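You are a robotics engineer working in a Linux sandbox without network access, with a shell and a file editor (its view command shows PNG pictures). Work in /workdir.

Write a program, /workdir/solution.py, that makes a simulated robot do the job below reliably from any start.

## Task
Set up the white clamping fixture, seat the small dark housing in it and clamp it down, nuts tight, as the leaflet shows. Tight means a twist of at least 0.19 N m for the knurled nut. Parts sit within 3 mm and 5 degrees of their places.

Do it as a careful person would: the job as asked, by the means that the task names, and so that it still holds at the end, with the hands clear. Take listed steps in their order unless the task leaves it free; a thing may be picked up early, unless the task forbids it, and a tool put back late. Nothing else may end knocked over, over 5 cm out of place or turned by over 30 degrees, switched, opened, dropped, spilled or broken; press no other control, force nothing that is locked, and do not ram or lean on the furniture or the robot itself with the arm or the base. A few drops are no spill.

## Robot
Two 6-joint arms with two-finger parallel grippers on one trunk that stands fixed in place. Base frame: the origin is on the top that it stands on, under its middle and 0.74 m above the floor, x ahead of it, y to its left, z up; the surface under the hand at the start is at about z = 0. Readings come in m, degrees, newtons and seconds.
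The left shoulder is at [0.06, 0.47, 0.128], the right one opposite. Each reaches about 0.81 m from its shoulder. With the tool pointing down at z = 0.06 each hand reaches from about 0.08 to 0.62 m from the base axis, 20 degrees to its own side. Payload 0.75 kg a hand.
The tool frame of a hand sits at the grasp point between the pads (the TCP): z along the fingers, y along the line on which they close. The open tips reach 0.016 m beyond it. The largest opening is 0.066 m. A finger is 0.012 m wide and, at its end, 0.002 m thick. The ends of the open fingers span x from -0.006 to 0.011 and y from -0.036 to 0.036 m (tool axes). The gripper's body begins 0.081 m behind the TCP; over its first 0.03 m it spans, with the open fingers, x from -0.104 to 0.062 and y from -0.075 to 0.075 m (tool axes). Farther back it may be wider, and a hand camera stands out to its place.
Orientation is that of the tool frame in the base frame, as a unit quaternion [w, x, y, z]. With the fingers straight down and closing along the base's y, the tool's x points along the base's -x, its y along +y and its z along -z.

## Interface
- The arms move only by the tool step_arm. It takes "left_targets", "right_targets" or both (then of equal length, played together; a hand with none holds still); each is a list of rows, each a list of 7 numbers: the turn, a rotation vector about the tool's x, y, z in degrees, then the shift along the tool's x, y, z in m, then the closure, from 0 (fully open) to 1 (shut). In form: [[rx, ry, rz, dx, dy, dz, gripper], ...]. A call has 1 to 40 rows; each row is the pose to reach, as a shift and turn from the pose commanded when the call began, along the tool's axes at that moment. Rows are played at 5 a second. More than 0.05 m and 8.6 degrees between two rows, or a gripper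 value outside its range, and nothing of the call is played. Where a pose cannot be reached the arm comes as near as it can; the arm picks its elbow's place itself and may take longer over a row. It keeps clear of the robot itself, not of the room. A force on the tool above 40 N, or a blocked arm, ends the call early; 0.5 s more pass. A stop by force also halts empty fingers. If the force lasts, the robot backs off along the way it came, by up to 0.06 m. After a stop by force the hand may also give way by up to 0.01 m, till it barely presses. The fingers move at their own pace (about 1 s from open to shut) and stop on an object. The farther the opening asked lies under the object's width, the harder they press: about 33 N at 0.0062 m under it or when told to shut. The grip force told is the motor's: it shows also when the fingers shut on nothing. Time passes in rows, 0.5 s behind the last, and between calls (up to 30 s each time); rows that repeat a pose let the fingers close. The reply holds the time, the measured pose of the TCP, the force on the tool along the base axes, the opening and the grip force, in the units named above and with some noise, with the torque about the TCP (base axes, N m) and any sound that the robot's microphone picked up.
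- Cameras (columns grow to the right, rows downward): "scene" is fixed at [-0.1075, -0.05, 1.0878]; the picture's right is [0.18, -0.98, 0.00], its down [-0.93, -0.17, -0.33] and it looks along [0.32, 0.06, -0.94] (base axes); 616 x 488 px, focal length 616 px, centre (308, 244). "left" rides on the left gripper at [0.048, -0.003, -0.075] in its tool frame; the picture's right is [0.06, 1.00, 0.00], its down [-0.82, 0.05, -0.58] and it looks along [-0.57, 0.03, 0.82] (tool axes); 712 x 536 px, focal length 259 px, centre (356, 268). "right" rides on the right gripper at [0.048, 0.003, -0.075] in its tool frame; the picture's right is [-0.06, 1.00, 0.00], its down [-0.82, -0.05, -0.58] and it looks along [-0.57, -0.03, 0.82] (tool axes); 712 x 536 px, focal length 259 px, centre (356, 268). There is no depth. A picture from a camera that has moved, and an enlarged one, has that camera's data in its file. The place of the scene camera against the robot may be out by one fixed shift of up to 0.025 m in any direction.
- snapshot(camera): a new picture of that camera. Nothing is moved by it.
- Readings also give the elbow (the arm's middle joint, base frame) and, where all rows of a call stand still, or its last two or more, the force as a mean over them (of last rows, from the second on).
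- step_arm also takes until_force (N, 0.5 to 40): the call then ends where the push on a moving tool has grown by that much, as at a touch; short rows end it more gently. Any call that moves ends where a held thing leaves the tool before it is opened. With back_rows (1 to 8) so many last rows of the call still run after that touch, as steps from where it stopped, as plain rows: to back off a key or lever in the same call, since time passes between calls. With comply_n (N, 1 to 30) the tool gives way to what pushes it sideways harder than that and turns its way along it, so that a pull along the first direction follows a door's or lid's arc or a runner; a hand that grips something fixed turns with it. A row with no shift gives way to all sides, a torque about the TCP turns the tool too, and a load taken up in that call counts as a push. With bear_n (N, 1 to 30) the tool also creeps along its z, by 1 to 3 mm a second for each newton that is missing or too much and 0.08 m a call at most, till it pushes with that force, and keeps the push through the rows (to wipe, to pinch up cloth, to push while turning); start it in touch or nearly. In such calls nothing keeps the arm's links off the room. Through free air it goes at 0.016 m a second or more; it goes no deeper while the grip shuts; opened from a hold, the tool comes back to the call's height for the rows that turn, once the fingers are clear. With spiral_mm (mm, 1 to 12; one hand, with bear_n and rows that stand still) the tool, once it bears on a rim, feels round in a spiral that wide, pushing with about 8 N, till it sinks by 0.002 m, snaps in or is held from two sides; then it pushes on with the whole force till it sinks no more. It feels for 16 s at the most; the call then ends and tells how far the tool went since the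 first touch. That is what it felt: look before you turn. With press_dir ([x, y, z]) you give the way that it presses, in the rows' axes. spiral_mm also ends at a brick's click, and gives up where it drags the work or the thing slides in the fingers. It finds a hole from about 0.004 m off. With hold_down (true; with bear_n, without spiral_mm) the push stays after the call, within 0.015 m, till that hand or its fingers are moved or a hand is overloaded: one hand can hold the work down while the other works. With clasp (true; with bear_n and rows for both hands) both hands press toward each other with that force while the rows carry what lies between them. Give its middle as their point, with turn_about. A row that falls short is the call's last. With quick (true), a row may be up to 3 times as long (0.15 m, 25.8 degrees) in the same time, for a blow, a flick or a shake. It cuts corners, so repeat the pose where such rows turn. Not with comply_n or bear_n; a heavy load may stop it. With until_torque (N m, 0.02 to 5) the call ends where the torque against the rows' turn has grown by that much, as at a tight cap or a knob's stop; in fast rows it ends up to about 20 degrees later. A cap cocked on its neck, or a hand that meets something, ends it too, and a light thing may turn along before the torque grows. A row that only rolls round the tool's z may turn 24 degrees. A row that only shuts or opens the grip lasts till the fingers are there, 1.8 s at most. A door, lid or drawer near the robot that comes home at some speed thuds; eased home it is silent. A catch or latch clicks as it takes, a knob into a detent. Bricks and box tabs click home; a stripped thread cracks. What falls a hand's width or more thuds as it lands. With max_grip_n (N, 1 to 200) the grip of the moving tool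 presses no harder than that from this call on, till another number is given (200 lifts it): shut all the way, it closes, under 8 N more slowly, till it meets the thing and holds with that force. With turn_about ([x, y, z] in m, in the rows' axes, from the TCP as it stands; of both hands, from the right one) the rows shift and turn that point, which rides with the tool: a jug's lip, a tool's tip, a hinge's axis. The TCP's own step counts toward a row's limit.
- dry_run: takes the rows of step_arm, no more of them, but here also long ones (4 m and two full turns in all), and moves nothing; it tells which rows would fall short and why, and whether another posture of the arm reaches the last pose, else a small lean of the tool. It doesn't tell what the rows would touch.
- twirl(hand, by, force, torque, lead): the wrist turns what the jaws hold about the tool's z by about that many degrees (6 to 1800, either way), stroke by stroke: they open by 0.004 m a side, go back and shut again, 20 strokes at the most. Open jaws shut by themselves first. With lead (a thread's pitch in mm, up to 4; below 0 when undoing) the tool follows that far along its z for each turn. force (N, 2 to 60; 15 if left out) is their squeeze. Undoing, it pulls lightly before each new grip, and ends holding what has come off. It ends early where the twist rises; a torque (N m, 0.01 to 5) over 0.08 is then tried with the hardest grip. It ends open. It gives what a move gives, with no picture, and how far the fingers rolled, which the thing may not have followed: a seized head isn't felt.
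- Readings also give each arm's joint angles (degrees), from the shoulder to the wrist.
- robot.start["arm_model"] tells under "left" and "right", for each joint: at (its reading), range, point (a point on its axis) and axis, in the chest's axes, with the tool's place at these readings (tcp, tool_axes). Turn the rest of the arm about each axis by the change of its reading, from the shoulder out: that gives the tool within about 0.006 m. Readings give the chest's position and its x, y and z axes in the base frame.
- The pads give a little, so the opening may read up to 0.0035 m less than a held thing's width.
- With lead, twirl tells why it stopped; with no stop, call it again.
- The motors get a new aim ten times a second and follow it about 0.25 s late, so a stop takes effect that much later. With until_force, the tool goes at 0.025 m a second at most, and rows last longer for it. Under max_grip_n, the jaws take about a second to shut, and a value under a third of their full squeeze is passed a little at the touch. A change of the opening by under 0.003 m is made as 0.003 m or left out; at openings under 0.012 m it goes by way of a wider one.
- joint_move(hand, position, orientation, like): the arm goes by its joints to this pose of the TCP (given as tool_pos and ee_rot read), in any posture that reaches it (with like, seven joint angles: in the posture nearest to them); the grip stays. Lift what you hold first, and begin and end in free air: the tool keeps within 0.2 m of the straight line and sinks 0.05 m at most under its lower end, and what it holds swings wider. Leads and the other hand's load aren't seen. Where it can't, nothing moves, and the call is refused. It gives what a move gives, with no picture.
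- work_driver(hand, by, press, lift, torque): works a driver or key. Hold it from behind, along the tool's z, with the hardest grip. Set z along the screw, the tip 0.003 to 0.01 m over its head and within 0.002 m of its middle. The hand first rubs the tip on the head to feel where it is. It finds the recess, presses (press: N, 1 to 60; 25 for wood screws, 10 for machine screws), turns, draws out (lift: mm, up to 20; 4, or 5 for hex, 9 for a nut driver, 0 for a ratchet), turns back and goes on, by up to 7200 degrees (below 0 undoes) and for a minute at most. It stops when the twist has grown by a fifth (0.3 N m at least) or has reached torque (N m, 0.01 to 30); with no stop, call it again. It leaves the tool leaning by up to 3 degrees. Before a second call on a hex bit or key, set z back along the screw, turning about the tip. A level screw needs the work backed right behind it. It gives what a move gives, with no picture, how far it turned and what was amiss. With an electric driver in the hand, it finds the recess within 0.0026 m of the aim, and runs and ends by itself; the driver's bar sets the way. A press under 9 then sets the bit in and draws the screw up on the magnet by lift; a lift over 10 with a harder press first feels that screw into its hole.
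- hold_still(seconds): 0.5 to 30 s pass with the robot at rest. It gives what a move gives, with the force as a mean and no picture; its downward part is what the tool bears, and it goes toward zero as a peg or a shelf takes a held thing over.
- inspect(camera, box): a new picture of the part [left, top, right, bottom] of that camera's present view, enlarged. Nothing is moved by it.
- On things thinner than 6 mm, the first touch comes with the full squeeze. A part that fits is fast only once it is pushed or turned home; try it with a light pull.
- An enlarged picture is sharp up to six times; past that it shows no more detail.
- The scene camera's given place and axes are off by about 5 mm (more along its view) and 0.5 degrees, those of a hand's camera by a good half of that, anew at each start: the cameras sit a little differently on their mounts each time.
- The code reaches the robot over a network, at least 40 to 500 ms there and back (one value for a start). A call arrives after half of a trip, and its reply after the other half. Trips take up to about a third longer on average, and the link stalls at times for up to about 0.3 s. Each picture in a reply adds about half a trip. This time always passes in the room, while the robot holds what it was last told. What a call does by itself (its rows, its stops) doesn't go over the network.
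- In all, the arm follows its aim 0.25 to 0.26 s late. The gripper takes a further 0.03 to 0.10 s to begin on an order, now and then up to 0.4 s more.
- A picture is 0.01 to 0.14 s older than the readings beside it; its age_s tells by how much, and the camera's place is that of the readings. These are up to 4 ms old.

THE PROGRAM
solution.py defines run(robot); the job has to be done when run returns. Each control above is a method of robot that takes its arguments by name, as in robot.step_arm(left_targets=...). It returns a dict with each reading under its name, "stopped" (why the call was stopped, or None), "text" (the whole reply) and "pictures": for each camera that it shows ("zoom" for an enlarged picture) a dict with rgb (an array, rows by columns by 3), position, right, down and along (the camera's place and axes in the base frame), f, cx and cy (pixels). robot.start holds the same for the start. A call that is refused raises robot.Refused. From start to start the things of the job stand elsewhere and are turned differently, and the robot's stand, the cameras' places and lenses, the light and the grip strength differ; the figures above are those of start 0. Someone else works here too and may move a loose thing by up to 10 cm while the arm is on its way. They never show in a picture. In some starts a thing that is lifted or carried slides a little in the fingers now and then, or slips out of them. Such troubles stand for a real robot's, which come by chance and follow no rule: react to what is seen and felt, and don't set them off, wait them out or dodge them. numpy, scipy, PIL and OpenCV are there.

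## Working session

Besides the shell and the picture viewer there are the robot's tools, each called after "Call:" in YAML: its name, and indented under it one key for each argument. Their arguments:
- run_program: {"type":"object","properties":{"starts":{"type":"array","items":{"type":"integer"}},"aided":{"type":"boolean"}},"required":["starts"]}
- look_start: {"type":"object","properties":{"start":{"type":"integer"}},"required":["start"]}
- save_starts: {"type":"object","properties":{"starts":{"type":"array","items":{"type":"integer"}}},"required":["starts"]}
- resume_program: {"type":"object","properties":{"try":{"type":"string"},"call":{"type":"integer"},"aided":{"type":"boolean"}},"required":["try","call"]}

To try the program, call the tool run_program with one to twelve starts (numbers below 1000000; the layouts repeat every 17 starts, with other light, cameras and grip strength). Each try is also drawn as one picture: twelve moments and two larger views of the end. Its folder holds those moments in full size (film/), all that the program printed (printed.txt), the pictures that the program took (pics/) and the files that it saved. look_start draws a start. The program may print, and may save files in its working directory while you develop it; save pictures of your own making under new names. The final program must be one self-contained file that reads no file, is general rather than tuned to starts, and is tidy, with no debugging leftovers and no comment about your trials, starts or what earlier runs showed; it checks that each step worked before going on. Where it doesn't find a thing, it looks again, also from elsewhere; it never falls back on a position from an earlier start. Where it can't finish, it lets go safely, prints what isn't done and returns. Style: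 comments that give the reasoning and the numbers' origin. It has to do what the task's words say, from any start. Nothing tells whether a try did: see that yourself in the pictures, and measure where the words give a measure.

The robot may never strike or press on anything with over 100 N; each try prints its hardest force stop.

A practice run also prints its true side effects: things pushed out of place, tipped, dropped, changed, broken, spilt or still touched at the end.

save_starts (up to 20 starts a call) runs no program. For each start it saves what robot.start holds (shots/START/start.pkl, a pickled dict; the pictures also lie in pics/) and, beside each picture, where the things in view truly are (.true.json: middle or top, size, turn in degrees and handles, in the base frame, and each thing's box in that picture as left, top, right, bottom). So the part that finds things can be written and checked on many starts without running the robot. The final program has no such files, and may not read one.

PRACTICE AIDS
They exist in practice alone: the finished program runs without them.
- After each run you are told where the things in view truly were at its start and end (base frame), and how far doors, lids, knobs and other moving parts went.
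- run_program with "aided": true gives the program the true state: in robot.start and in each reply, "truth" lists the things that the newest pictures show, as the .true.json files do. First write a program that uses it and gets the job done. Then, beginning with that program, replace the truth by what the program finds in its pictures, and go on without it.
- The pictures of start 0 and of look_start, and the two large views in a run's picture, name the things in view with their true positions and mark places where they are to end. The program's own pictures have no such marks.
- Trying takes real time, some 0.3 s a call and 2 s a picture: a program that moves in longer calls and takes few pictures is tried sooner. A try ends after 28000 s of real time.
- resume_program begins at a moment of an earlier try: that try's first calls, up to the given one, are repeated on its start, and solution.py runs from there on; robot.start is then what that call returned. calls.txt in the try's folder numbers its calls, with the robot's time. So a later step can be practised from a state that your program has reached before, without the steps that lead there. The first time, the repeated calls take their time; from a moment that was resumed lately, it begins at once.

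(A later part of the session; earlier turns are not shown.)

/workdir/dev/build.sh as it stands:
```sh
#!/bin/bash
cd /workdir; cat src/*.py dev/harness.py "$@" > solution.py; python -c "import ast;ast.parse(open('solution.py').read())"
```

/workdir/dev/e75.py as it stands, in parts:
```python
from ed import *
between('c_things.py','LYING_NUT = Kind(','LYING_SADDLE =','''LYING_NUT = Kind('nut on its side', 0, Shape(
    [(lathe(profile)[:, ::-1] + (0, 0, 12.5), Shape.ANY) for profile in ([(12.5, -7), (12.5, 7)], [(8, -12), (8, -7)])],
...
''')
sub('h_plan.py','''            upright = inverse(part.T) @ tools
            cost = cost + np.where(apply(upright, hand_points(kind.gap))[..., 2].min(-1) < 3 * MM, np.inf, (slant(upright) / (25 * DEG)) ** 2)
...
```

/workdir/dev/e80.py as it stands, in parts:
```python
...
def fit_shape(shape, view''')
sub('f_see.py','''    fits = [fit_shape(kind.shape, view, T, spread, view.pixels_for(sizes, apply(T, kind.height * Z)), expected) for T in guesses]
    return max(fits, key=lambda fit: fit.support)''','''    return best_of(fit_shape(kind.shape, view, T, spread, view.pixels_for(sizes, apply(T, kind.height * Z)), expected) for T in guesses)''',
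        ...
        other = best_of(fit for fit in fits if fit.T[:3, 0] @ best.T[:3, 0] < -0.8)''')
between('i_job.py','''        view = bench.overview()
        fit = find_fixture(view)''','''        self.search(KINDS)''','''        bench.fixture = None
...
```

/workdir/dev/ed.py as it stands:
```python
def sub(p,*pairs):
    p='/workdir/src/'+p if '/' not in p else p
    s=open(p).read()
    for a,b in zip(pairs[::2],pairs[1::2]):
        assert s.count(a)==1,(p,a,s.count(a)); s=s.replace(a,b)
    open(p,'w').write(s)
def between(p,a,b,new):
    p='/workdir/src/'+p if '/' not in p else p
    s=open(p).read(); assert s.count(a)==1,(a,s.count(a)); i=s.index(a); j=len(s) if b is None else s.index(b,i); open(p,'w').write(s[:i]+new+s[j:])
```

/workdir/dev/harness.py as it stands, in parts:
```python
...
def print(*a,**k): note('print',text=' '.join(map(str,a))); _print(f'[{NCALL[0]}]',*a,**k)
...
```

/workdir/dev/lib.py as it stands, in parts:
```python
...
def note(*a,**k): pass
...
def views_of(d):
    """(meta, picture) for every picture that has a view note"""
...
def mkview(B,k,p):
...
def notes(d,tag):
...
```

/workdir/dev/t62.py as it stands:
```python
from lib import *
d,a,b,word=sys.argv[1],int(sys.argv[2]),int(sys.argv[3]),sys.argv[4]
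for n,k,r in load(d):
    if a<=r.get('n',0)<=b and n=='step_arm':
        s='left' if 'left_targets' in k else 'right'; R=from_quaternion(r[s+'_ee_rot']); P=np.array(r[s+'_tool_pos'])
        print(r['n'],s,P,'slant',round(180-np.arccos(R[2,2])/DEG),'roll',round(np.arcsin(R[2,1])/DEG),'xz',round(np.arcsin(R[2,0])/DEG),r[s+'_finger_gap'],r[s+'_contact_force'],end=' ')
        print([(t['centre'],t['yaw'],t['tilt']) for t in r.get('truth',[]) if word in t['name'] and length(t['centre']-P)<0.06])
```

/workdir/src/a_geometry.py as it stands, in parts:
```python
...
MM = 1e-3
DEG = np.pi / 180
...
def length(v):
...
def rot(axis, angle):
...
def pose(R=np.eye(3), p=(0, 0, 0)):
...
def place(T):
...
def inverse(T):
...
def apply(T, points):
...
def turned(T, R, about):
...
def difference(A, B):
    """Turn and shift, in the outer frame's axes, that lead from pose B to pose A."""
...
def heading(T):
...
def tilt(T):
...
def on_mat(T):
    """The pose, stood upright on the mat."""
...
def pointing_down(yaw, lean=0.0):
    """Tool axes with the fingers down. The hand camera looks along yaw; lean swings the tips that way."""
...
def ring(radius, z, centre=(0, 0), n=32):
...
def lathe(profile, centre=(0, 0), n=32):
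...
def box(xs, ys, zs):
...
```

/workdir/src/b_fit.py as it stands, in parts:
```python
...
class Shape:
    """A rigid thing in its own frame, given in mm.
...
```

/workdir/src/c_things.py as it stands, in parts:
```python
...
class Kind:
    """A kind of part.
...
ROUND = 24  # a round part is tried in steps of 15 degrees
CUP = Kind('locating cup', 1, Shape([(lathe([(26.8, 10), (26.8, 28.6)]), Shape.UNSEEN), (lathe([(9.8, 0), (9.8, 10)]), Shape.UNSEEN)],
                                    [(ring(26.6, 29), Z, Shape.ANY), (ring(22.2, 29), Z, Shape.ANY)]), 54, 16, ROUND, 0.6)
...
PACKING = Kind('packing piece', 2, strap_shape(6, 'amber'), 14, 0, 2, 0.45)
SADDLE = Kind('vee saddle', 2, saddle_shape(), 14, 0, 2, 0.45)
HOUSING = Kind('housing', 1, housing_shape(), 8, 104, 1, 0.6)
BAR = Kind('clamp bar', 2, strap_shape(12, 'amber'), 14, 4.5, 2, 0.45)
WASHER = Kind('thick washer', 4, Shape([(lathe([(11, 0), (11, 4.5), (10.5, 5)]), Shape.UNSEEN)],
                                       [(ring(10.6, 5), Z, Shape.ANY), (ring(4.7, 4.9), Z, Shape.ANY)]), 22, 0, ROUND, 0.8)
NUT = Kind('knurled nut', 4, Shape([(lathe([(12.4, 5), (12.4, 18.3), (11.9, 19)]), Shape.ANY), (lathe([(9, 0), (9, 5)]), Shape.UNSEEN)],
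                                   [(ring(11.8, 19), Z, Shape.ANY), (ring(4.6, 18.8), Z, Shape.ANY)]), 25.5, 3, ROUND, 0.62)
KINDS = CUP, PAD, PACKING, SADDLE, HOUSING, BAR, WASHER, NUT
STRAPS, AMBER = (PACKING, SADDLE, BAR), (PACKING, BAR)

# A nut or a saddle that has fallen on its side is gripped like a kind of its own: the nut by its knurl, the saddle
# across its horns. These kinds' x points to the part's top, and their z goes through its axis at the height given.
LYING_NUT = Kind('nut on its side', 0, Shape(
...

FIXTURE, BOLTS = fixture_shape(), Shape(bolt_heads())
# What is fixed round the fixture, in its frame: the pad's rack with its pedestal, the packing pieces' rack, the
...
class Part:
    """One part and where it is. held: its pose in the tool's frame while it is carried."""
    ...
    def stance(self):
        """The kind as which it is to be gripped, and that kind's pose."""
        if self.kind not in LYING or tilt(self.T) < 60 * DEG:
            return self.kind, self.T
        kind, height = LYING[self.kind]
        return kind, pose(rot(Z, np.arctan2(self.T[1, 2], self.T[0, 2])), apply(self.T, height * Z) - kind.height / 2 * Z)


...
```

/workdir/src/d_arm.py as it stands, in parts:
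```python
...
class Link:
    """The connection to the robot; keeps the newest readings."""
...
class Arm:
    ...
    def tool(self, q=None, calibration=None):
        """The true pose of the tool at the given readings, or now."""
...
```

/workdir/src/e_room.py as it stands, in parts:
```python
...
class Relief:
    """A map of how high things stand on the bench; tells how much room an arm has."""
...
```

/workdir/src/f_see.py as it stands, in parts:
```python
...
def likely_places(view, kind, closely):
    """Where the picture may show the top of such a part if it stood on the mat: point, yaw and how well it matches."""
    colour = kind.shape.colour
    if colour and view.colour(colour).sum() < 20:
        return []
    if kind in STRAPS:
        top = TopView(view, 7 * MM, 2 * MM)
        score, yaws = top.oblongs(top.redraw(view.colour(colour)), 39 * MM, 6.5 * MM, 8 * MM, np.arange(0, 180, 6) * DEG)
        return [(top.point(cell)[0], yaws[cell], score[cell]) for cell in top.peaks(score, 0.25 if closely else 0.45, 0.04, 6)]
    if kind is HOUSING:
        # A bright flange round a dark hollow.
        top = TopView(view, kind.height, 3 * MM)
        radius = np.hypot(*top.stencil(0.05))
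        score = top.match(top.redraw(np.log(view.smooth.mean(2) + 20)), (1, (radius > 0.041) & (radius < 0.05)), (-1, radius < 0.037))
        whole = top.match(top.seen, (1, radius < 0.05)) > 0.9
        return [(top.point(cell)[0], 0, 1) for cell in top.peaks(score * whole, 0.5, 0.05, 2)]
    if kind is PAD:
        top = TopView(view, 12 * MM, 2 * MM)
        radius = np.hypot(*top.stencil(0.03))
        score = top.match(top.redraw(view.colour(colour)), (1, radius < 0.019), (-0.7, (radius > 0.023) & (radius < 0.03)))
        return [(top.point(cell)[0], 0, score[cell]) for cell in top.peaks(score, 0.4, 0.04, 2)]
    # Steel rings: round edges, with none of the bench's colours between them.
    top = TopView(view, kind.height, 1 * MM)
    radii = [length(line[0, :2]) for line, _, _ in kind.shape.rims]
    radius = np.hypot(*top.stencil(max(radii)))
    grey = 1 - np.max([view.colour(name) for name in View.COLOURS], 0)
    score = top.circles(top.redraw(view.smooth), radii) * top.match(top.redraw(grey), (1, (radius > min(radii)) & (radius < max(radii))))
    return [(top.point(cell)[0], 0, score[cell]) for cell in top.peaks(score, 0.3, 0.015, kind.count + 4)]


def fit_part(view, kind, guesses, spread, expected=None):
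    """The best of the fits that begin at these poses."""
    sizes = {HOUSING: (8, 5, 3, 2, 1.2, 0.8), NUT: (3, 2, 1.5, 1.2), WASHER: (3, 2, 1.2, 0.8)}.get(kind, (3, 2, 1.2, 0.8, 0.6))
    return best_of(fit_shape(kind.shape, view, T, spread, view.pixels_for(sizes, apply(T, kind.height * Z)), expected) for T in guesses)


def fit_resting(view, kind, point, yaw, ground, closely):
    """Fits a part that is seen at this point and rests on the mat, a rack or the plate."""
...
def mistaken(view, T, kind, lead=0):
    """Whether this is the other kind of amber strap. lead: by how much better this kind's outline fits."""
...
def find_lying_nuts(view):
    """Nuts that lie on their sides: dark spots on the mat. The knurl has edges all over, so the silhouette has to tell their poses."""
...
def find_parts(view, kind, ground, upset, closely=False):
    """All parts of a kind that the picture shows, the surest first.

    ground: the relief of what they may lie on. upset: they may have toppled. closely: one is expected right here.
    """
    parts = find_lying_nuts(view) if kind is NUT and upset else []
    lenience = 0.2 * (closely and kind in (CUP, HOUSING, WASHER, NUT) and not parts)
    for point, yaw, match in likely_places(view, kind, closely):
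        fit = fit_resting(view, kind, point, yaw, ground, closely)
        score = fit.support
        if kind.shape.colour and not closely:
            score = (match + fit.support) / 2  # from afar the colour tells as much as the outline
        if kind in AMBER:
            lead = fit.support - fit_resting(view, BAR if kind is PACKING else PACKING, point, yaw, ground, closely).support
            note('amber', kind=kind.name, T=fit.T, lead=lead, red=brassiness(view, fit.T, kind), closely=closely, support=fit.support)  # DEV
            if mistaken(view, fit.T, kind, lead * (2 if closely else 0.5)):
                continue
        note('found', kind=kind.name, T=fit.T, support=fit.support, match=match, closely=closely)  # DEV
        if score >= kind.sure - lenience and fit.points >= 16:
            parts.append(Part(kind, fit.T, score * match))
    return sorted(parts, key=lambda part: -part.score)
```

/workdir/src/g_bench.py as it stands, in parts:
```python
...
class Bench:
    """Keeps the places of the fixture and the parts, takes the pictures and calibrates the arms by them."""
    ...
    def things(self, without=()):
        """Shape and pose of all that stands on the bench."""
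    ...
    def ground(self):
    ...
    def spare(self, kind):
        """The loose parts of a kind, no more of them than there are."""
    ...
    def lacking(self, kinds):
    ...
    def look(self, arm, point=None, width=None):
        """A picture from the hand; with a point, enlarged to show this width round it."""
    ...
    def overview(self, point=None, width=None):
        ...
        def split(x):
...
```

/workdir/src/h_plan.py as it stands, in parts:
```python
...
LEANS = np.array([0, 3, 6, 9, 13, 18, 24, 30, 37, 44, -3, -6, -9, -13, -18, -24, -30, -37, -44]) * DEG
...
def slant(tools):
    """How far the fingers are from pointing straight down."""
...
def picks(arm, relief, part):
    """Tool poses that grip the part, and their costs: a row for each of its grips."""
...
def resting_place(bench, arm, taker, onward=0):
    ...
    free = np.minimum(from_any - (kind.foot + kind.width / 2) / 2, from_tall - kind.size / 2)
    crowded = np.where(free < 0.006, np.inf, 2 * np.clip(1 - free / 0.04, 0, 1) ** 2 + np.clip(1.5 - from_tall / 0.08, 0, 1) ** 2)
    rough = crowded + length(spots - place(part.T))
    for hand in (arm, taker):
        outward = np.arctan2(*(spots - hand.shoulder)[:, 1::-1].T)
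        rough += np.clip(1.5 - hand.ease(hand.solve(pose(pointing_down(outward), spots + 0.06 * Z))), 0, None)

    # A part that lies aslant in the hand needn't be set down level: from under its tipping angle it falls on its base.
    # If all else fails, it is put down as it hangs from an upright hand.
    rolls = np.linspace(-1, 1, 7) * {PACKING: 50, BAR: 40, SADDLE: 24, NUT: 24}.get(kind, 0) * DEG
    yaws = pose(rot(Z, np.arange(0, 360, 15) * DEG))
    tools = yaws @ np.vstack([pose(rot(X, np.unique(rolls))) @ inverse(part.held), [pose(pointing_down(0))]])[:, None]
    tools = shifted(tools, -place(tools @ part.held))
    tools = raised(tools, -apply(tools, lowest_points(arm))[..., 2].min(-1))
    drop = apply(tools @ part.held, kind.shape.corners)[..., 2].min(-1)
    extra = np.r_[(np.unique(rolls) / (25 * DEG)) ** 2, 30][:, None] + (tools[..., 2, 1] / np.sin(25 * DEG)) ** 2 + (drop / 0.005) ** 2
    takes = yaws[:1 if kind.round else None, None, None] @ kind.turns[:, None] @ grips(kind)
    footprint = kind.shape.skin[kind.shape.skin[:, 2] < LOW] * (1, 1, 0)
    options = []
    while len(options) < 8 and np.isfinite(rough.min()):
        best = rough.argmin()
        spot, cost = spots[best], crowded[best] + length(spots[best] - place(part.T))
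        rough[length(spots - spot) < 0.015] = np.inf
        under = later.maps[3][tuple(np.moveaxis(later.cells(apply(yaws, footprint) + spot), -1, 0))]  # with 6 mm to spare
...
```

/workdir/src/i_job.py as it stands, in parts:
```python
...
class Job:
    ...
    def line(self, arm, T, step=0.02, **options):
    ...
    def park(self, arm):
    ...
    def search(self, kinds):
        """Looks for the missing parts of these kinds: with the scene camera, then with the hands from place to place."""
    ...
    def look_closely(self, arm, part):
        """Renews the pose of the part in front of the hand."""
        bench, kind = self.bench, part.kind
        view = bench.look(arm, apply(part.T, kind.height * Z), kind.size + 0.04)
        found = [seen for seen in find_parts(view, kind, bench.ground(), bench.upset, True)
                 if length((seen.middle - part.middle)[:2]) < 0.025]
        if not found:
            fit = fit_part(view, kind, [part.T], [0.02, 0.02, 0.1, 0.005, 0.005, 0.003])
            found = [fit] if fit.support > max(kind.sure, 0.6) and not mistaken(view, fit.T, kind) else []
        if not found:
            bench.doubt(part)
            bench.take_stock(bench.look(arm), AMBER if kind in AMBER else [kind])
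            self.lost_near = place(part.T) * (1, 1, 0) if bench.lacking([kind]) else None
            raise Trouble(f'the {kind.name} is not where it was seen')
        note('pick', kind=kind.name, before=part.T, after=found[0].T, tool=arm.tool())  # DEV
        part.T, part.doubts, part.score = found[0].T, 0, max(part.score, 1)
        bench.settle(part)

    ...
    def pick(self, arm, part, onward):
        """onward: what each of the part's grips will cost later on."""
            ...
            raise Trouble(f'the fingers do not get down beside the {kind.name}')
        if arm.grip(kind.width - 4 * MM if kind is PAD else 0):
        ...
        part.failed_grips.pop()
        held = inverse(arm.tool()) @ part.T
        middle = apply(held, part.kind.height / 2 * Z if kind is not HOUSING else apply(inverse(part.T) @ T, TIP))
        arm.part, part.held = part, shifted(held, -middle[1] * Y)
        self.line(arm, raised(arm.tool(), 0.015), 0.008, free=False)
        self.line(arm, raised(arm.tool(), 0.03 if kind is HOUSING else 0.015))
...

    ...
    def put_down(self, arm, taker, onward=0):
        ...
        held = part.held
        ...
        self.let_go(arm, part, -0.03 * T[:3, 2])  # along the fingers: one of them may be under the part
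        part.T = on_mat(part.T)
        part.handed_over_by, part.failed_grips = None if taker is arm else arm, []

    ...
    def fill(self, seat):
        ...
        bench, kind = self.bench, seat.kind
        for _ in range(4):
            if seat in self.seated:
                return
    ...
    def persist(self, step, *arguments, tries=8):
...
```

View /workdir/tmp/a.png

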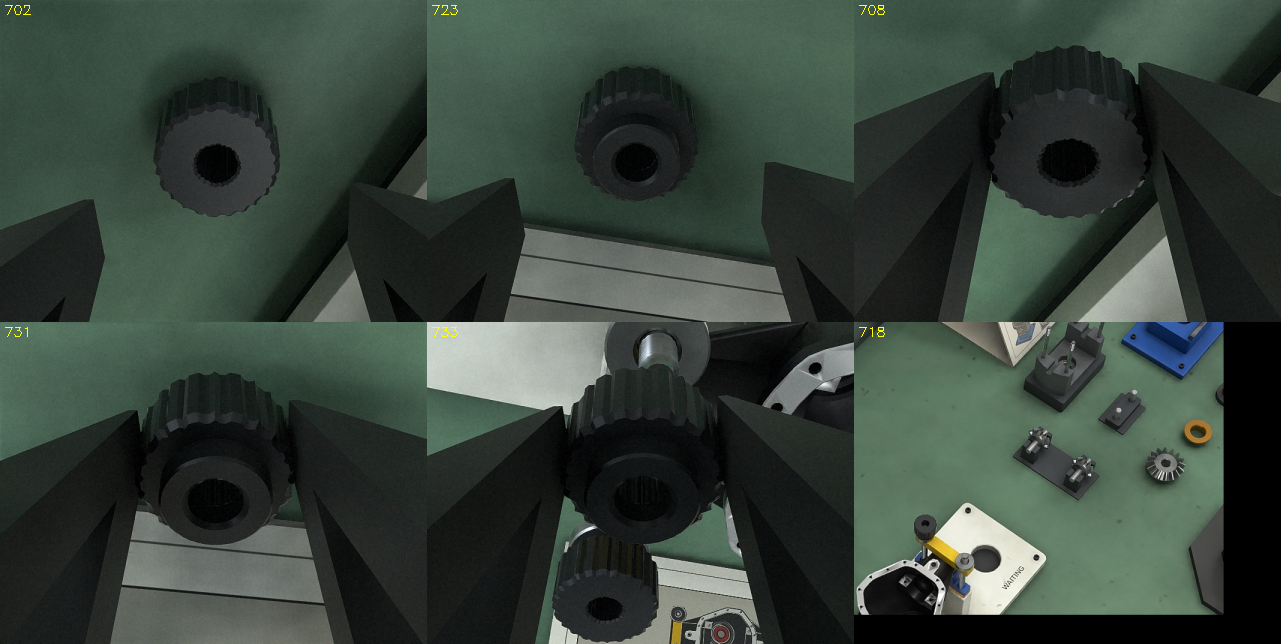

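```bash
cd /workdir/dev; cat > e81.py <<'E'
from ed import *
between('c_things.py','# A nut or a saddle that has fallen','FIXTURE, BOLTS =','''
def laid(corners, radius):
    """A round piece, laid on its side along x."""
    return corners[:, ::-1] + (0, 0, radius)


# A part that has toppled is gripped like a kind of its own: a nut by its knurl, a saddle across its horns. For one on
# its side, that kind's x points to the part's top, and its z goes through the part's axis at the height given.
LYING_NUT = Kind('nut on its side', 0, Shape(
    [(laid(lathe(profile), 12.5), Shape.ANY) for profile in ([(12.5, -7), (12.5, 7)], [(8, -12), (8, -7)])],
    [(laid(ring(4.4, end), 12.5), np.sign(end) * X, Shape.DARK) for end in (7, -12)]), 25.5, 6, 2, 0.77)
LYING_CUP = Kind('cup on its side', 0, Shape(
    [(laid(lathe(profile), 27), Shape.ANY) for profile in ([(26.8, -9), (26.8, 9.5)], [(9.8, -19), (9.8, -9)])],
    [(laid(ring(22.2, 10), 27), X, Shape.ANY)]), 54, 21, 2, 0.6)
LYING_SADDLE = Kind('saddle on its side', 0, Shape([(box((-15, 9), (-39, 39), (0, 14)), Shape.UNSEEN)]), 42, 2, 2, 1)
LYING = {NUT: (LYING_NUT, 12 * MM), CUP: (LYING_CUP, 19 * MM), SADDLE: (LYING_SADDLE, 15 * MM)}
INVERTED = {NUT: Kind('nut on its head', 0, Shape([(lathe([(12.4, 0.7), (12.4, 13.5)]), Shape.ANY), (lathe([(8.9, 14), (8.9, 18.8)]), Shape.UNSEEN)],
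                                                  [(ring(8.8, 19), Z, Shape.ANY), (ring(4.6, 18.8), Z, Shape.ANY)]), 25.5, 3, ROUND, 0.62),
            CUP: Kind('cup on its head', 0, Shape([(lathe([(26.8, 0), (26.8, 18.6)]), Shape.UNSEEN)],
                                                  [(ring(26.6, 19), Z, Shape.ANY), (ring(9.6, 29), Z, Shape.ANY)]), 54, 5, ROUND, 0.6)}

''')
sub('c_things.py',"STRAPS, AMBER = (PACKING, SADDLE, BAR), (PACKING, BAR)\n\n\ndef laid","STRAPS, AMBER = (PACKING, SADDLE, BAR), (PACKING, BAR)\n\n\ndef laid",
'''        kind, height = LYING[self.kind]
''','''        if self.kind in INVERTED and tilt(self.T) > 135 * DEG:
            return INVERTED[self.kind], pose(p=apply(self.T, self.kind.height * Z))
        kind, height = LYING[self.kind]
''')
sub('f_see.py',"    radii = [length(line[0, :2]) for line, _, _ in kind.shape.rims]","    radii = [length(line[0, :2]) for line, _, _ in kind.shape.rims if line[0, 2] < kind.height + MM]",
"(radius > min(radii)) & (radius < max(radii))","(radius > 0.44 * max(radii)) & (radius < max(radii))",
"""    sizes = {HOUSING: (8, 5, 3, 2, 1.2, 0.8), NUT: (3, 2, 1.5, 1.2), WASHER: (3, 2, 1.2, 0.8)}.get(kind, (3, 2, 1.2, 0.8, 0.6))""",
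"""    sizes = {HOUSING: (8, 5, 3, 2, 1.2, 0.8), NUT: (3, 2, 1.5, 1.2), INVERTED[NUT]: (3, 2, 1.5, 1.2),
             WASHER: (3, 2, 1.2, 0.8)}.get(kind, (3, 2, 1.2, 0.8, 0.6))""")
E
python e81.py; cat > t68.py <<'E'
from lib import *
from multiprocessing import Pool
def one(d):
    L,st,V=views_of(d); B=Bench(Link(types.SimpleNamespace(start=st))); out=[]
    P={n:k for n,k in notes(d,'pick') if 'nut' in k['kind']}
    G=Relief([])
    for k,p in V:
        if p['n'] in P:
            v=mkview(B,k,p); T=P[p['n']]['after']; pt=apply(T,NUT.height*Z)
            a=fit_resting(v,NUT,pt,0,G,True); b=fit_resting(v,INVERTED[NUT],pt,0,G,True)
            m=[max([x[2] for x in likely_places(v,K,True) if length(x[0][:2]-pt[:2])<.006],default=0) for K in (NUT,INVERTED[NUT])]
            out.append(f"{p['n']}:{a.support:.2f}/{b.support:.2f}({m[0]:.2f}/{m[1]:.2f})")
    return d,out
if __name__=='__main__':
    ds=[d.split('/')[-1] for d in sorted(glob.glob('/workdir/runs/027*')+glob.glob('/workdir/runs/023*'))]
    with Pool(2) as P:
        for d,o in P.imap(one,ds): print(d,' '.join(o))
E
OMP_NUM_THREADS=1 OPENBLAS_NUM_THREADS=1 python t68.py
```

```text
023_start17 549:0.97/0.86(0.78/0.31) 598:0.84/0.53(0.67/0.00) 600:0.89/0.71(0.90/0.41) 744:0.87/0.69(0.68/0.00) 800:0.99/0.60(0.85/0.33) 870:0.39/0.32(0.34/0.49) 936:0.41/0.38(0.40/0.55) 1002:0.40/0.32(0.32/0.49)
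023_start18 630:0.90/0.80(0.75/0.33) 688:0.86/0.69(0.65/0.00) 729:0.78/0.53(0.82/0.34) 770:0.95/0.86(0.82/0.36) 787:0.94/0.64(0.69/0.00)
023_start19 
023_start20 
023_start21 
023_start22 
023_start23 
023_start26 428:0.88/0.62(0.70/0.00) 474:0.89/0.69(0.69/0.00) 515:0.84/0.55(0.80/0.39) 559:0.97/0.63(0.81/0.00) 573:0.88/0.72(0.73/0.00) 615:0.89/0.70(0.70/0.00)
023_start29 503:0.85/0.66(0.79/0.37) 550:0.87/0.59(0.69/0.00) 592:0.79/0.55(0.58/0.00) 637:0.87/0.67(0.72/0.00) 682:0.99/0.61(0.88/0.31) 684:1.00/0.63(0.88/0.33) 700:0.89/0.61(0.62/0.00)
023_start31 462:0.87/0.65(0.76/0.40) 505:0.78/0.54(0.68/0.00) 548:0.88/0.63(0.70/0.00) 593:0.88/0.58(0.78/0.32)
023_start32 275:0.83/0.63(0.62/0.00) 527:0.83/0.55(0.74/0.00) 584:0.82/0.59(0.76/0.00) 630:0.90/0.68(0.64/0.00) 673:0.90/0.75(0.72/0.00)
023_start33 
027_start34 477:0.87/0.72(0.74/0.00) 519:0.91/0.70(0.73/0.00) 561:0.91/0.72(0.91/0.38) 563:0.84/0.67(0.87/0.41) 609:0.98/0.54(0.84/0.35) 611:0.96/0.86(0.81/0.33) 613:0.97/0.53(0.83/0.35) 629:0.88/0.56(0.57/0.00)
027_start36 500:0.92/0.74(0.74/0.32) 547:0.80/0.56(0.57/0.00) 593:0.83/0.62(0.64/0.00) 635:0.88/0.63(0.76/0.00) 657:0.90/0.62(0.78/0.00) 679:0.63/0.41(0.00/0.00) 695:0.88/0.61(0.56/0.00)
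027_start37 459:0.87/0.59(0.59/0.00) 478:0.84/0.63(0.80/0.32) 493:0.85/0.59(0.80/0.00) 509:0.91/0.65(0.80/0.31) 560:0.80/0.58(0.75/0.00) 609:0.86/0.61(0.70/0.00) 658:0.78/0.58(0.82/0.36) 674:0.84/0.55(0.75/0.00)
027_start38 456:0.87/0.58(0.66/0.00) 503:0.89/0.51(0.76/0.00) 553:0.79/0.54(0.82/0.36) 576:0.89/0.61(0.59/0.00) 618:0.97/0.57(0.85/0.30) 620:0.98/0.57(0.86/0.32) 637:0.87/0.58(0.60/0.00)
027_start39 495:0.85/0.63(0.63/0.00) 540:0.95/0.62(0.56/0.00) 583:0.85/0.71(0.73/0.00) 629:0.92/0.72(0.74/0.31)
027_start40 
027_start41 570:0.88/0.54(0.81/0.35) 613:0.86/0.54(0.59/0.00) 658:0.89/0.77(0.69/0.00) 702:0.92/0.66(0.76/0.35) 723:0.77/0.98(0.50/0.63)
027_start42 
027_start44 420:0.94/0.84(0.76/0.00) 461:0.88/0.75(0.62/0.00) 505:0.87/0.62(0.74/0.00) 544:1.00/0.65(0.89/0.34) 561:0.94/0.62(0.59/0.00)
027_start45 458:0.85/0.63(0.82/0.34) 503:0.91/0.62(0.79/0.31) 521:0.91/0.75(0.80/0.32) 568:0.90/0.70(0.65/0.00) 609:0.88/0.60(0.74/0.00)
027_start47 474:0.88/0.55(0.62/0.00) 520:0.95/0.62(0.80/0.00) 568:0.87/0.67(0.81/0.36) 614:0.91/0.54(0.64/0.00) 630:0.89/0.65(0.70/0.00)
027_start50 639:0.86/0.58(0.77/0.31) 681:0.93/0.61(0.75/0.00) 732:0.88/0.67(0.68/0.00) 778:0.87/0.54(0.77/0.37) 797:0.92/0.56(0.63/0.00)
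```

```bash
cd /workdir/dev; cat > e82.py <<'E'
from ed import *
sub('f_see.py','''    parts = find_lying_nuts(view) if kind is NUT and upset else []
''','''    parts = find_lying_nuts(view) if kind is NUT and upset else []
    if kind in INVERTED and upset:
        parts += [Part(kind, part.T @ pose(rot(X, np.pi), kind.height * Z), 0.9 * part.score)
                  for part in find_parts(view, INVERTED[kind], ground, False, closely)]
''')
sub('i_job.py','''        view = bench.look(arm, apply(part.T, kind.height * Z), kind.size + 0.04)
        found = [seen for seen in find_parts(view, kind, bench.ground(), bench.upset, True)
                 if length((seen.middle - part.middle)[:2]) < 0.025]
        if not found:
            fit = fit_part(view, kind, [part.T], [0.02, 0.02, 0.1, 0.005, 0.005, 0.003])
            found = [fit] if fit.support > max(kind.sure, 0.6) and not mistaken(view, fit.T, kind) else []
''','''        stance, T = part.stance()
        view = bench.look(arm, apply(T, stance.height * Z), kind.size + 0.04)
        found = [seen for seen in find_parts(view, kind, bench.ground(), bench.upset, True)
                 if length((seen.middle - part.middle)[:2]) < 0.025]
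        if not found:
            rolled = [T @ pose(p=way * MM * Y) for way in (range(-16, 17, 4) if stance is LYING_CUP else [0])]
            fit = fit_part(view, stance, rolled, [0.02, 0.02, 0.1, 0.005, 0.005, 0.003])
            note('again', kind=stance.name, support=fit.support, moved=difference(fit.T, T))  # DEV
            if fit.support > max(stance.sure, 0.6) and not mistaken(view, fit.T, kind):
                found = [Part(kind, fit.T @ inverse(T) @ part.T)]
''','''        held = inverse(arm.tool()) @ part.T
        middle =''','''        held = inverse(arm.tool()) @ part.T
        if part.kind.round:
            held = held @ pose(rot(Z, np.arctan2(held[1, 1], held[1, 0])))  # its x is put along the fingers' line
        middle =''','''        part.T = on_mat(part.T)
''','''        part.T = on_mat(part.T) if tilt(part.T) < 60 * DEG else part.T
''','''        for _ in range(4):
            if seat in self.seated:''','''        for _ in range(7):
            if seat in self.seated:''')
sub('h_plan.py','''    # If all else fails, it is put down as it hangs from an upright hand.
    rolls = np.linspace(-1, 1, 7) * {PACKING: 50, BAR: 40, SADDLE: 24, NUT: 24}.get(kind, 0) * DEG
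''','''    # One that was upside down only gets as far as its side. If all else fails, it is put down as it hangs from an upright hand.
    rolls = np.unique(np.linspace(-1, 1, 7) * {PACKING: 50, BAR: 40, SADDLE: 24, NUT: 24, CUP: 12}.get(kind, 0) * DEG)
    side = np.sign(part.held[0, 1] * part.held[0, 2] * part.held[2, 1]) if kind in INVERTED and part.held[2, 2] > 0.5 else 0
''','''pose(rot(X, np.unique(rolls))) @''','''pose(rot(X, rolls + side * np.pi / 2)) @''','''np.r_[(np.unique(rolls) / (25 * DEG)) ** 2, 30]''','''np.r_[(rolls / (25 * DEG)) ** 2, 30]''')
E
python e82.py; python - <<'E'
from lib import *
for lean in (44,-44):
  for spin in (0,np.pi):
    P=pose(rot(X,np.pi))@pose(rot(Z,np.pi/2+spin)); tool=pose(pointing_down(0,lean*DEG)); held=inverse(tool)@P
    print(lean,held[2,1].round(2),[round(slant(pose(rot(X,s*np.pi/2))@inverse(held))/DEG) for s in (1,-1)])
E
```

```text
44 -0.69 [46, 134]
44 0.69 [134, 46]
-44 0.69 [134, 46]
-44 -0.69 [46, 134]
```

```bash
cd /workdir/dev; python - <<'E'
from ed import *
sub('h_plan.py',"side = np.sign(part.held[0, 1] * part.held[0, 2] * part.held[2, 1]) if","side = -np.sign(part.held[2, 1]) if")
E
cat > x21.py <<'E'


def truth_of(job,kind,near):
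    job.bench.overview(near,0.3)
    ts=[t for t in job.link.state.get('truth',[]) if kind.name.split()[-1] in t['name']]
    ts=[t for t in ts if length((np.array(t['centre'])-near)[:2])<0.12]
    return [(t['centre'],t['yaw'],t['tilt']) for t in sorted(ts,key=lambda t:length((np.array(t['centre'])-near)[:2]))[:1]]
def best_pick(job,parts):
    b=job.bench
    return min(((picks(arm,Relief(b.things(without=[p])),p)[1].min(),i,j) for i,arm in enumerate(b.arms) for j,p in enumerate(parts)))
def flipped(T,kind): return T@pose(rot(X,np.pi),kind.height*Z)
def invert(job,kind):
    b=job.bench; parts=b.spare(kind); c,i,j=best_pick(job,parts); arm,part=b.arms[i],parts[j]
    job.pick(arm,part,np.where(np.abs(LEANS)>40*DEG,0,20.))
    job.look_at_load=lambda *a,**k:True
    try:
        part.held=flipped(part.held,kind); job.put_down(arm,arm); part.T=flipped(part.T,kind)
        b.upset=True
        job.look_closely(arm,part); print(kind.name,'side',truth_of(job,kind,part.middle),np.round(part.middle,3))
        S=part.stance()[1]; fake=lambda T:turned(T,rot(Z,np.pi),place(S))
        real=part.T; part.T=fake(real)
        def look(arm,part,f=job.look_closely):
            part.T=fake(part.T); f(arm,part); part.T=turned(part.T,rot(Z,np.pi),place(part.stance()[1]))
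        job.look_closely=look
        job.pick(arm,part,np.zeros(19))
        h=LYING[kind][1]; part.held=part.held@pose(p=(2*h-kind.height)*Z)
        job.put_down(arm,arm)
    finally:
        job.__dict__.pop('look_at_load'); job.__dict__.pop('look_closely',None)
    b.loose.remove(part); job.lost_near=place(part.T); return place(part.T)
def right_it(job,kind,spot):
    b=job.bench
    job.search([kind]); print(kind.name,'truth',truth_of(job,kind,spot))
    parts=sorted(b.spare(kind),key=lambda p:length(place(p.T)-spot))[:1]
    print('  found',[(np.round(p.middle,3),round(tilt(p.T)/DEG),round(p.score,2)) for p in parts])
    if not parts or length(place(parts[0].T)-spot)>0.12: return
    for k in range(3):
        c,i,j=best_pick(job,parts); arm,part=b.arms[i],parts[j]
        job.pick(arm,part,np.zeros(19)); job.put_down(arm,arm); job.park(arm)
        print('  after',truth_of(job,kind,place(part.T)),np.round(part.middle,3),round(tilt(part.T)/DEG))
        if tilt(part.T)<.1: break
def _run(robot):
    job=Job(robot); job.persist(job.get_ready)
    print('fixture',np.round(place(job.bench.fixture),4),round(heading(job.bench.fixture)/DEG,2),'leaflet',np.round(place(job.bench.leaflet),3),'lacking',[k.name for k in job.bench.lacking(KINDS)])
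    for kind in (CUP,NUT):
        try:
            spot=invert(job,kind)
            job.persist(right_it,job,kind,spot,tries=2)
        except Trouble as t:
            print('failed',kind.name,t); job.persist(job.recover,tries=2)
E
./build.sh dev/x21.py
```

```text
(no output)
```

Call:
run_program:
  starts: [42,1018,17,35]
  aided: true

```text
start 42: the program ran to its end; ended at 269 s after 100 calls; force stops 0; side effects: none; picture: runs/030_start42/film.png
truly, at the start (base frame, m): locating cup middle [0.478, -0.053, 0.015], turned -18.0 degrees; nose pad middle [0.45, 0.095, 0.024], turned -90.0 degrees; small axle housing middle [0.359, -0.322, 0.068], turned 0.0 degrees; brass packing piece middle [0.227, 0.014, 0.003], turned -83.0 degrees; vee saddle middle [0.389, 0.166, 0.012], turned 81.0 degrees; clamp bar middle [0.22, -0.309, 0.006], turned -168.0 degrees; brass packing piece middle [0.35, 0.002, 0.007], turned -95.0 degrees; vee saddle middle [0.289, 0.35, 0.012], turned 179.0 degrees; clamp bar middle [0.136, -0.168, 0.006], turned 141.0 degrees; thick washer middle [0.259, -0.143, 0.003], turned -168.0 degrees; thick washer middle [0.275, 0.083, 0.003], turned -81.0 degrees; thick washer middle [0.503, -0.146, 0.003], turned -97.0 degrees; thick washer middle [0.29, 0.235, 0.003], turned 41.0 degrees; knurled nut middle [0.267, 0.17, 0.01], turned 127.0 degrees; knurled nut middle [0.481, -0.233, 0.01], turned -43.0 degrees; knurled nut middle [0.208, -0.122, 0.01], turned 149.0 degrees
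truly, at the end (base frame, m): locating cup middle [0.219, -0.221, 0.027], turned 13.0 degrees; nose pad middle [0.45, 0.095, 0.024], turned -90.0 degrees; small axle housing middle [0.359, -0.322, 0.068], turned 0.0 degrees; brass packing piece middle [0.227, 0.014, 0.003], turned -83.0 degrees; vee saddle middle [0.389, 0.166, 0.012], turned 81.0 degrees; clamp bar middle [0.22, -0.309, 0.006], turned -168.0 degrees; brass packing piece middle [0.35, 0.002, 0.007], turned -95.0 degrees; vee saddle middle [0.289, 0.35, 0.012], turned 179.0 degrees; clamp bar middle [0.136, -0.168, 0.006], turned 141.0 degrees; thick washer middle [0.259, -0.143, 0.003], turned -168.0 degrees; thick washer middle [0.275, 0.083, 0.003], turned -81.0 degrees; thick washer middle [0.503, -0.146, 0.003], turned -97.0 degrees; thick washer middle [0.29, 0.235, 0.003], turned 41.0 degrees; knurled nut middle [0.289, 0.158, 0.012], turned 165.0 degrees; knurled nut middle [0.208, -0.122, 0.01], turned 149.0 degrees; knurled nut middle [0.256, -0.071, 0.01], turned -12.0 degrees
[59] fixture [ 0.377  -0.1573  0.    ] 0.22 leaflet [ 0.162  0.122 -0.001] lacking []
[78] failed locating cup the locating cup is not where it was seen
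[98] failed knurled nut the knurled nut is not where it was seen

start 1018: the program ran to its end; ended at 500 s after 214 calls; force stops 0; side effects: none; picture: runs/030_start1018/film.png
truly, at the start (base frame, m): locating cup middle [0.262, -0.037, 0.015], turned -73.0 degrees; nose pad middle [0.45, 0.195, 0.024], turned -90.0 degrees; small axle housing middle [0.359, -0.222, 0.068], turned 0.0 degrees; brass packing piece middle [0.354, 0.134, 0.011], turned -87.0 degrees; vee saddle middle [0.214, 0.077, 0.012], turned -74.0 degrees; clamp bar middle [0.321, -0.325, 0.006], turned 101.0 degrees; brass packing piece middle [0.293, 0.221, 0.003], turned -65.0 degrees; vee saddle middle [0.422, 0.275, 0.012], turned 120.0 degrees; clamp bar middle [0.122, -0.251, 0.006], turned 134.0 degrees; thick washer middle [0.108, 0.091, 0.003], turned 178.0 degrees; thick washer middle [0.219, 0.303, 0.003], turned 18.0 degrees; thick washer middle [0.166, -0.038, 0.003], turned 9.0 degrees; thick washer middle [0.226, 0.127, 0.003], turned -94.0 degrees; knurled nut middle [0.493, -0.206, 0.01], turned -161.0 degrees; knurled nut middle [0.311, 0.296, 0.01], turned -5.0 degrees; knurled nut middle [0.218, -0.113, 0.01], turned -25.0 degrees
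truly, at the end (base frame, m): 
[61] fixture [ 0.3668 -0.0611  0.    ] 0.54 leaflet [0.157 0.114 0.   ] lacking []
[79] locating cup side [([0.183, 0.192, 0.015], -73.0, 0)] [0.179 0.192 0.014]
[101] locating cup truth [([0.184, 0.199, 0.015], -72.0, 0)]
[101]   found [(array([0.179, 0.198, 0.014]), 0, np.float64(0.45))]
[120]   after [([0.184, 0.2, 0.015], -71.0, 0)] [0.18  0.2   0.014] 0
[136] knurled nut side [([0.205, -0.09, 0.012], 90.0, 90)] [ 0.203 -0.09   0.012]
[158] knurled nut truth [([0.21, -0.09, 0.012], 105.0, 90)]
[158]   found [(array([ 0.152, -0.054,  0.01 ]), 0, np.float64(0.35))]
[181]   after [] [ 0.219 -0.365  0.023] 114
[184] Trying again: the knurled nut is not where it was seen.
[196] knurled nut truth [([0.21, -0.09, 0.012], 105.0, 90)]
[196]   found [(array([ 0.209, -0.091,  0.012]), 90, np.float32(0.13))]
[214]   after [] [ 0.181 -0.159  0.01 ] 0

start 17: the program ran to its end; ended at 382 s after 147 calls; force stops 0; side effects: none; picture: runs/030_start17/film.png
truly, at the start (base frame, m): locating cup middle [0.271, 0.327, 0.015], turned 95.0 degrees; nose pad middle [0.4, 0.095, 0.024], turned -90.0 degrees; small axle housing middle [0.309, -0.322, 0.068], turned 0.0 degrees; brass packing piece middle [0.189, -0.07, 0.003], turned -98.0 degrees; vee saddle middle [0.077, 0.241, 0.012], turned 179.0 degrees; clamp bar middle [0.449, -0.327, 0.006], turned 39.0 degrees; brass packing piece middle [0.273, 0.108, 0.008], turned -107.0 degrees; vee saddle middle [0.184, 0.217, 0.012], turned 9.0 degrees; clamp bar middle [0.122, -0.142, 0.006], turned -57.0 degrees; thick washer middle [0.066, -0.043, 0.003], turned -148.0 degrees; thick washer middle [0.167, 0.138, 0.003], turned -97.0 degrees; thick washer middle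 [0.226, -0.017, 0.003], turned -70.0 degrees; thick washer middle [0.129, 0.008, 0.003], turned -179.0 degrees; knurled nut middle [0.409, -0.057, 0.01], turned 175.0 degrees; knurled nut middle [0.08, 0.026, 0.01], turned -115.0 degrees; knurled nut middle [0.176, -0.374, 0.01], turned -140.0 degrees
truly, at the end (base frame, m): locating cup middle [0.305, 0.307, 0.015], turned -31.0 degrees; nose pad middle [0.4, 0.095, 0.024], turned -90.0 degrees; small axle housing middle [0.309, -0.322, 0.068], turned 0.0 degrees; brass packing piece middle [0.189, -0.07, 0.003], turned -98.0 degrees; vee saddle middle [0.077, 0.241, 0.012], turned 179.0 degrees; clamp bar middle [0.449, -0.327, 0.006], turned 39.0 degrees; brass packing piece middle [0.273, 0.108, 0.008], turned -107.0 degrees; vee saddle middle [0.184, 0.217, 0.012], turned 9.0 degrees; clamp bar middle [0.122, -0.142, 0.006], turned -57.0 degrees; thick washer middle [0.066, -0.043, 0.003], turned -148.0 degrees; thick washer middle [0.167, 0.138, 0.003], turned -97.0 degrees; thick washer middle [0.226, -0.017, 0.003], turned -70.0 degrees; thick washer middle [0.129, 0.008, 0.003], turned -179.0 degrees; knurled nut middle [0.409, -0.057, 0.01], turned 175.0 degrees; knurled nut middle [0.08, 0.026, 0.01], turned -115.0 degrees; knurled nut middle [0.489, -0.252, 0.012], turned 2.0 degrees
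[48] fixture [ 0.3187 -0.1644  0.    ] -0.78 leaflet [ 0.14   0.219 -0.001] lacking []
[65] locating cup side [([0.275, 0.299, 0.027], -1.0, 90)] [0.278 0.297 0.027]
[89] locating cup truth []
[89]   found [(array([0.3  , 0.319, 0.014]), 180, np.float64(0.48))]
[112]   after [([0.3, 0.302, 0.027], -91.0, 90)] [0.302 0.302 0.027] 91
[128]   after [([0.305, 0.307, 0.015], -31.0, 0)] [0.31  0.301 0.014] 0
[145] failed knurled nut the knurled nut is not where it was seen

start 35: the program ran to its end; ended at 281 s after 132 calls; force stops 0; side effects: none; picture: runs/030_start35/film.png
truly, at the start (base frame, m): locating cup middle [0.113, 0.151, 0.015], turned 89.0 degrees; nose pad middle [0.35, 0.095, 0.024], turned -90.0 degrees; small axle housing middle [0.259, -0.322, 0.068], turned 0.0 degrees; brass packing piece middle [0.25, 0.019, 0.011], turned -105.0 degrees; vee saddle middle [0.236, 0.236, 0.012], turned 103.0 degrees; clamp bar middle [0.373, -0.186, 0.006], turned 1.0 degrees; brass packing piece middle [0.243, 0.085, 0.011], turned -87.0 degrees; vee saddle middle [0.025, 0.12, 0.012], turned 154.0 degrees; clamp bar middle [-0.002, -0.338, 0.006], turned -83.0 degrees; thick washer middle [0.101, 0.058, 0.003], turned 10.0 degrees; thick washer middle [0.248, 0.144, 0.003], turned 126.0 degrees; thick washer middle [0.121, -0.219, 0.003], turned -73.0 degrees; thick washer middle [0.151, -0.091, 0.003], turned -44.0 degrees; knurled nut middle [0.005, -0.129, 0.01], turned 161.0 degrees; knurled nut middle [0.359, 0.197, 0.01], turned -126.0 degrees; knurled nut middle [0.152, -0.159, 0.01], turned 44.0 degrees
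truly, at the end (base frame, m): locating cup middle [0.177, 0.164, 0.015], turned -71.0 degrees; nose pad middle [0.35, 0.095, 0.024], turned -90.0 degrees; small axle housing middle [0.259, -0.322, 0.068], turned 0.0 degrees; brass packing piece middle [0.25, 0.019, 0.011], turned -105.0 degrees; vee saddle middle [0.236, 0.236, 0.012], turned 103.0 degrees; clamp bar middle [0.373, -0.186, 0.006], turned 1.0 degrees; brass packing piece middle [0.243, 0.085, 0.011], turned -87.0 degrees; vee saddle middle [0.025, 0.12, 0.012], turned 154.0 degrees; clamp bar middle [-0.002, -0.338, 0.006], turned -83.0 degrees; thick washer middle [0.101, 0.058, 0.003], turned 10.0 degrees; thick washer middle [0.248, 0.144, 0.003], turned 126.0 degrees; thick washer middle [0.121, -0.219, 0.003], turned -73.0 degrees; thick washer middle [0.151, -0.091, 0.003], turned -44.0 degrees; knurled nut middle [0.005, -0.129, 0.01], turned 161.0 degrees; knurled nut middle [0.348, 0.219, 0.012], turned 105.0 degrees; knurled nut middle [0.152, -0.159, 0.01], turned 44.0 degrees
[43] fixture [ 0.2689 -0.1652  0.    ] -0.44 leaflet [ 0.146  0.147 -0.001] lacking []
[60] locating cup side [([0.166, 0.15, 0.027], -15.0, 90)] [0.17  0.148 0.028]
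[83] locating cup truth [([0.161, 0.106, 0.015], -86.0, 0)]
[83]   found [(array([0.162, 0.103, 0.014]), 0, np.float64(0.87))]
[105]   after [([0.177, 0.164, 0.015], -71.0, 0)] [0.18  0.161 0.014] 0
[127] knurled nut side [([0.348, 0.219, 0.012], 105.0, 90)] [0.355 0.217 0.012]
[130] failed knurled nut the knurled nut is not where it was seen
```

```bash
cd /workdir/dev; python show.py 030_start42 0 20 survey print; python show.py 030_start1018 0 20 survey print; python show.py 030_start42 68 100 again found load pick | cut -c1-170; python t62.py 030_start42 70 78 cup; python t62.py 030_start42 90 98 nut; echo 17;  python show.py 030_start17 138 146 again found load pick| cut -c1-170; python t62.py 030_start17 138 146 nut; echo 35; python show.py 030_start35 122 131 again found load pick| cut -c1-170; python t62.py 030_start35 120 131 nut
```

```text
7 survey support=0.677 T=[[ 1.    -0.007 -0.001  0.384]
 [ 0.007  1.    -0.001 -0.161]
 [ 0.001  0.001  1.     0.002]
 [ 0.     0.     0.     1.   ]]
7 survey support=0.624 T=[[ 1.     0.001  0.003  0.382]
 [-0.001  1.     0.001 -0.063]
 [-0.003 -0.001  1.    -0.006]
 [ 0.     0.     0.     1.   ]]
71 load locating cup change (0.0,0.1,-0.1)(-0.1,0.2,0.3) sup 0.98 gap 53.1
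77 found cup on its head (335,-381,19) tilt 0 sup 0.30 match 0.31
77 again kind=cup on its side support=0.246 moved=[-0.033 -0.01   0.024 -0.005  0.003  0.001]
83 found lying nut (273,174,0) tilt 0 sup 0.80 match 0.88
83 found nut on its head (274,173,11) tilt 8 sup 0.81 match 0.33
83 found knurled nut (272,173,2) tilt 1 sup 0.97 match 0.83
83 pick knurled nut moved (0.0,-0.8,2.8)(-0.1,0.3,1.8) at (272,173,2) slant 44
91 load knurled nut change (-2.3,-0.6,1.5)(0.4,0.3,1.9) sup 1.00 gap 23.1
97 found nut on its head (285,187,1) tilt 2 sup 0.44 match 0.39
97 again kind=nut on its side support=0.591 moved=[-0.059  0.013 -0.025  0.001 -0.001 -0.001]
98 found lying nut (292,163,0) tilt 0 sup 0.77 match 0.86
98 found lying nut (329,79,0) tilt 0 sup 0.87 match 0.85
98 found lying nut (412,110,0) tilt 0 sup 0.80 match 0.78
70 right [ 0.469 -0.066  0.041] slant 39 roll 0 xz 39 0.0531 [-0.4, 0.0, -3.2] [([0.474, -0.057, 0.032], -18.0, 2)]
72 right [ 0.232 -0.217  0.075] slant 37 roll 0 xz -37 0.0531 [-0.3, -0.6, -1.6] [([0.223, -0.226, 0.054], 10.0, 77)]
73 right [ 0.235 -0.218  0.057] slant 38 roll 0 xz -38 0.0531 [0.2, -0.3, -2.8] [([0.226, -0.227, 0.037], 10.0, 78)]
74 right [ 0.235 -0.217  0.05 ] slant 38 roll -1 xz -38 0.0531 [-0.3, -0.2, -2.2] [([0.227, -0.226, 0.029], 11.0, 78)]
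75 right [ 0.236 -0.217  0.051] slant 38 roll -1 xz -38 0.0624 [-0.4, 0.0, 0.1] [([0.221, -0.221, 0.027], 13.0, 90)]
76 right [ 0.232 -0.2    0.077] slant 38 roll 0 xz -38 0.0622 [1.2, 1.3, -1.4] [([0.219, -0.221, 0.027], 13.0, 90)]
90 left [0.281 0.172 0.053] slant 45 roll 2 xz 45 0.0231 [0.2, -0.4, -0.9] [([0.268, 0.17, 0.039], 131.0, 1)]
92 left [0.283 0.152 0.051] slant 43 roll -3 xz -43 0.0231 [-0.9, 1.7, -0.3] [([0.288, 0.159, 0.038], 165.0, 88)]
93 left [0.284 0.151 0.033] slant 44 roll -4 xz -44 0.0231 [-0.4, 0.1, 0.0] [([0.288, 0.159, 0.02], 165.0, 88)]
94 left [0.284 0.151 0.026] slant 44 roll -3 xz -44 0.0231 [-0.9, 2.5, -1.8] [([0.288, 0.159, 0.013], 165.0, 88)]
95 left [0.284 0.151 0.026] slant 44 roll -4 xz -44 0.0321 [0.4, -0.5, 0.4] [([0.289, 0.158, 0.012], 165.0, 90)]
96 left [0.277 0.13  0.049] slant 43 roll -3 xz -43 0.0321 [-1.0, 2.7, -0.1] [([0.289, 0.158, 0.012], 165.0, 90)]
17
144 again kind=nut on its side support=0.554 moved=[ 0.01  -0.009  0.007  0.     0.003  0.001]
145 found lying nut (488,-256,0) tilt 0 sup 0.91 match 0.80
145 found nut on its head (412,-299,21) tilt 0 sup 0.48 match 0.32
138 right [ 0.492 -0.264  0.032] slant 44 roll -2 xz -44 0.0245 [0.6, -0.1, -0.2] [([0.49, -0.252, 0.018], -5.0, 88)]
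139 right [ 0.493 -0.263  0.026] slant 44 roll -3 xz -44 0.0243 [-0.1, 0.1, 0.9] [([0.491, -0.252, 0.013], -5.0, 88)]
140 right [ 0.493 -0.263  0.026] slant 44 roll -2 xz -44 0.0243 [-0.7, 0.3, 2.9] [([0.491, -0.252, 0.013], -5.0, 88)]
141 right [ 0.492 -0.264  0.024] slant 44 roll -2 xz -44 0.0232 [-1.6, 0.1, 2.1] [([0.489, -0.252, 0.012], 3.0, 90)]
142 right [ 0.492 -0.264  0.024] slant 44 roll -2 xz -44 0.0322 [-0.1, -0.9, 0.9] [([0.489, -0.252, 0.012], 2.0, 90)]
143 right [ 0.492 -0.285  0.042] slant 44 roll -2 xz -44 0.0322 [2.7, -0.8, -0.8] [([0.489, -0.252, 0.012], 2.0, 90)]
146 right [ 0.491 -0.285  0.042] slant 44 roll -2 xz -44 0.0442 [2.6, 0.2, -0.4] [([0.489, -0.252, 0.012], 2.0, 90)]
35
126 found lying nut (355,214,-0) tilt 0 sup 0.91 match 0.78
126 pick knurled nut moved (-123.8,-130.1,0.0)(-2.3,12.8,-2.2) at (357,226,12) slant 46
129 again kind=nut on its side support=0.35 moved=[ 0.01  -0.005 -0.036 -0.004 -0.004 -0.008]
130 found nut on its head (263,152,0) tilt 0 sup 0.42 match 0.80
130 found nut on its head (176,165,-0) tilt 0 sup 0.36 match 0.33
130 found knurled nut (265,154,0) tilt 0 sup 0.36 match 0.35
121 left [0.345 0.223 0.05 ] slant 46 roll -8 xz -45 0.0249 [-0.1, 2.2, 0.1] [([0.347, 0.217, 0.036], 107.0, 88)]
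122 left [0.346 0.222 0.033] slant 47 roll -8 xz -45 0.0249 [1.0, -1.1, 0.3] [([0.348, 0.216, 0.019], 107.0, 88)]
123 left [0.347 0.221 0.027] slant 47 roll -8 xz -46 0.0249 [0.0, 1.7, 4.7] [([0.349, 0.215, 0.013], 106.0, 88)]
124 left [0.347 0.221 0.027] slant 47 roll -8 xz -46 0.0339 [0.6, -1.7, 0.1] [([0.348, 0.219, 0.012], 105.0, 90)]
125 left [0.327 0.219 0.048] slant 47 roll -8 xz -46 0.0339 [0.5, -0.8, -0.8] [([0.348, 0.219, 0.012], 105.0, 90)]
128 left [0.359 0.259 0.053] slant 44 roll 1 xz 44 0.0399 [1.2, 0.5, 0.8] [([0.348, 0.219, 0.012], 105.0, 90)]
131 left [0.359 0.259 0.052] slant 44 roll 1 xz 44 0.0519 [0.5, -0.1, 0.1] [([0.348, 0.219, 0.012], 105.0, 90)]
```

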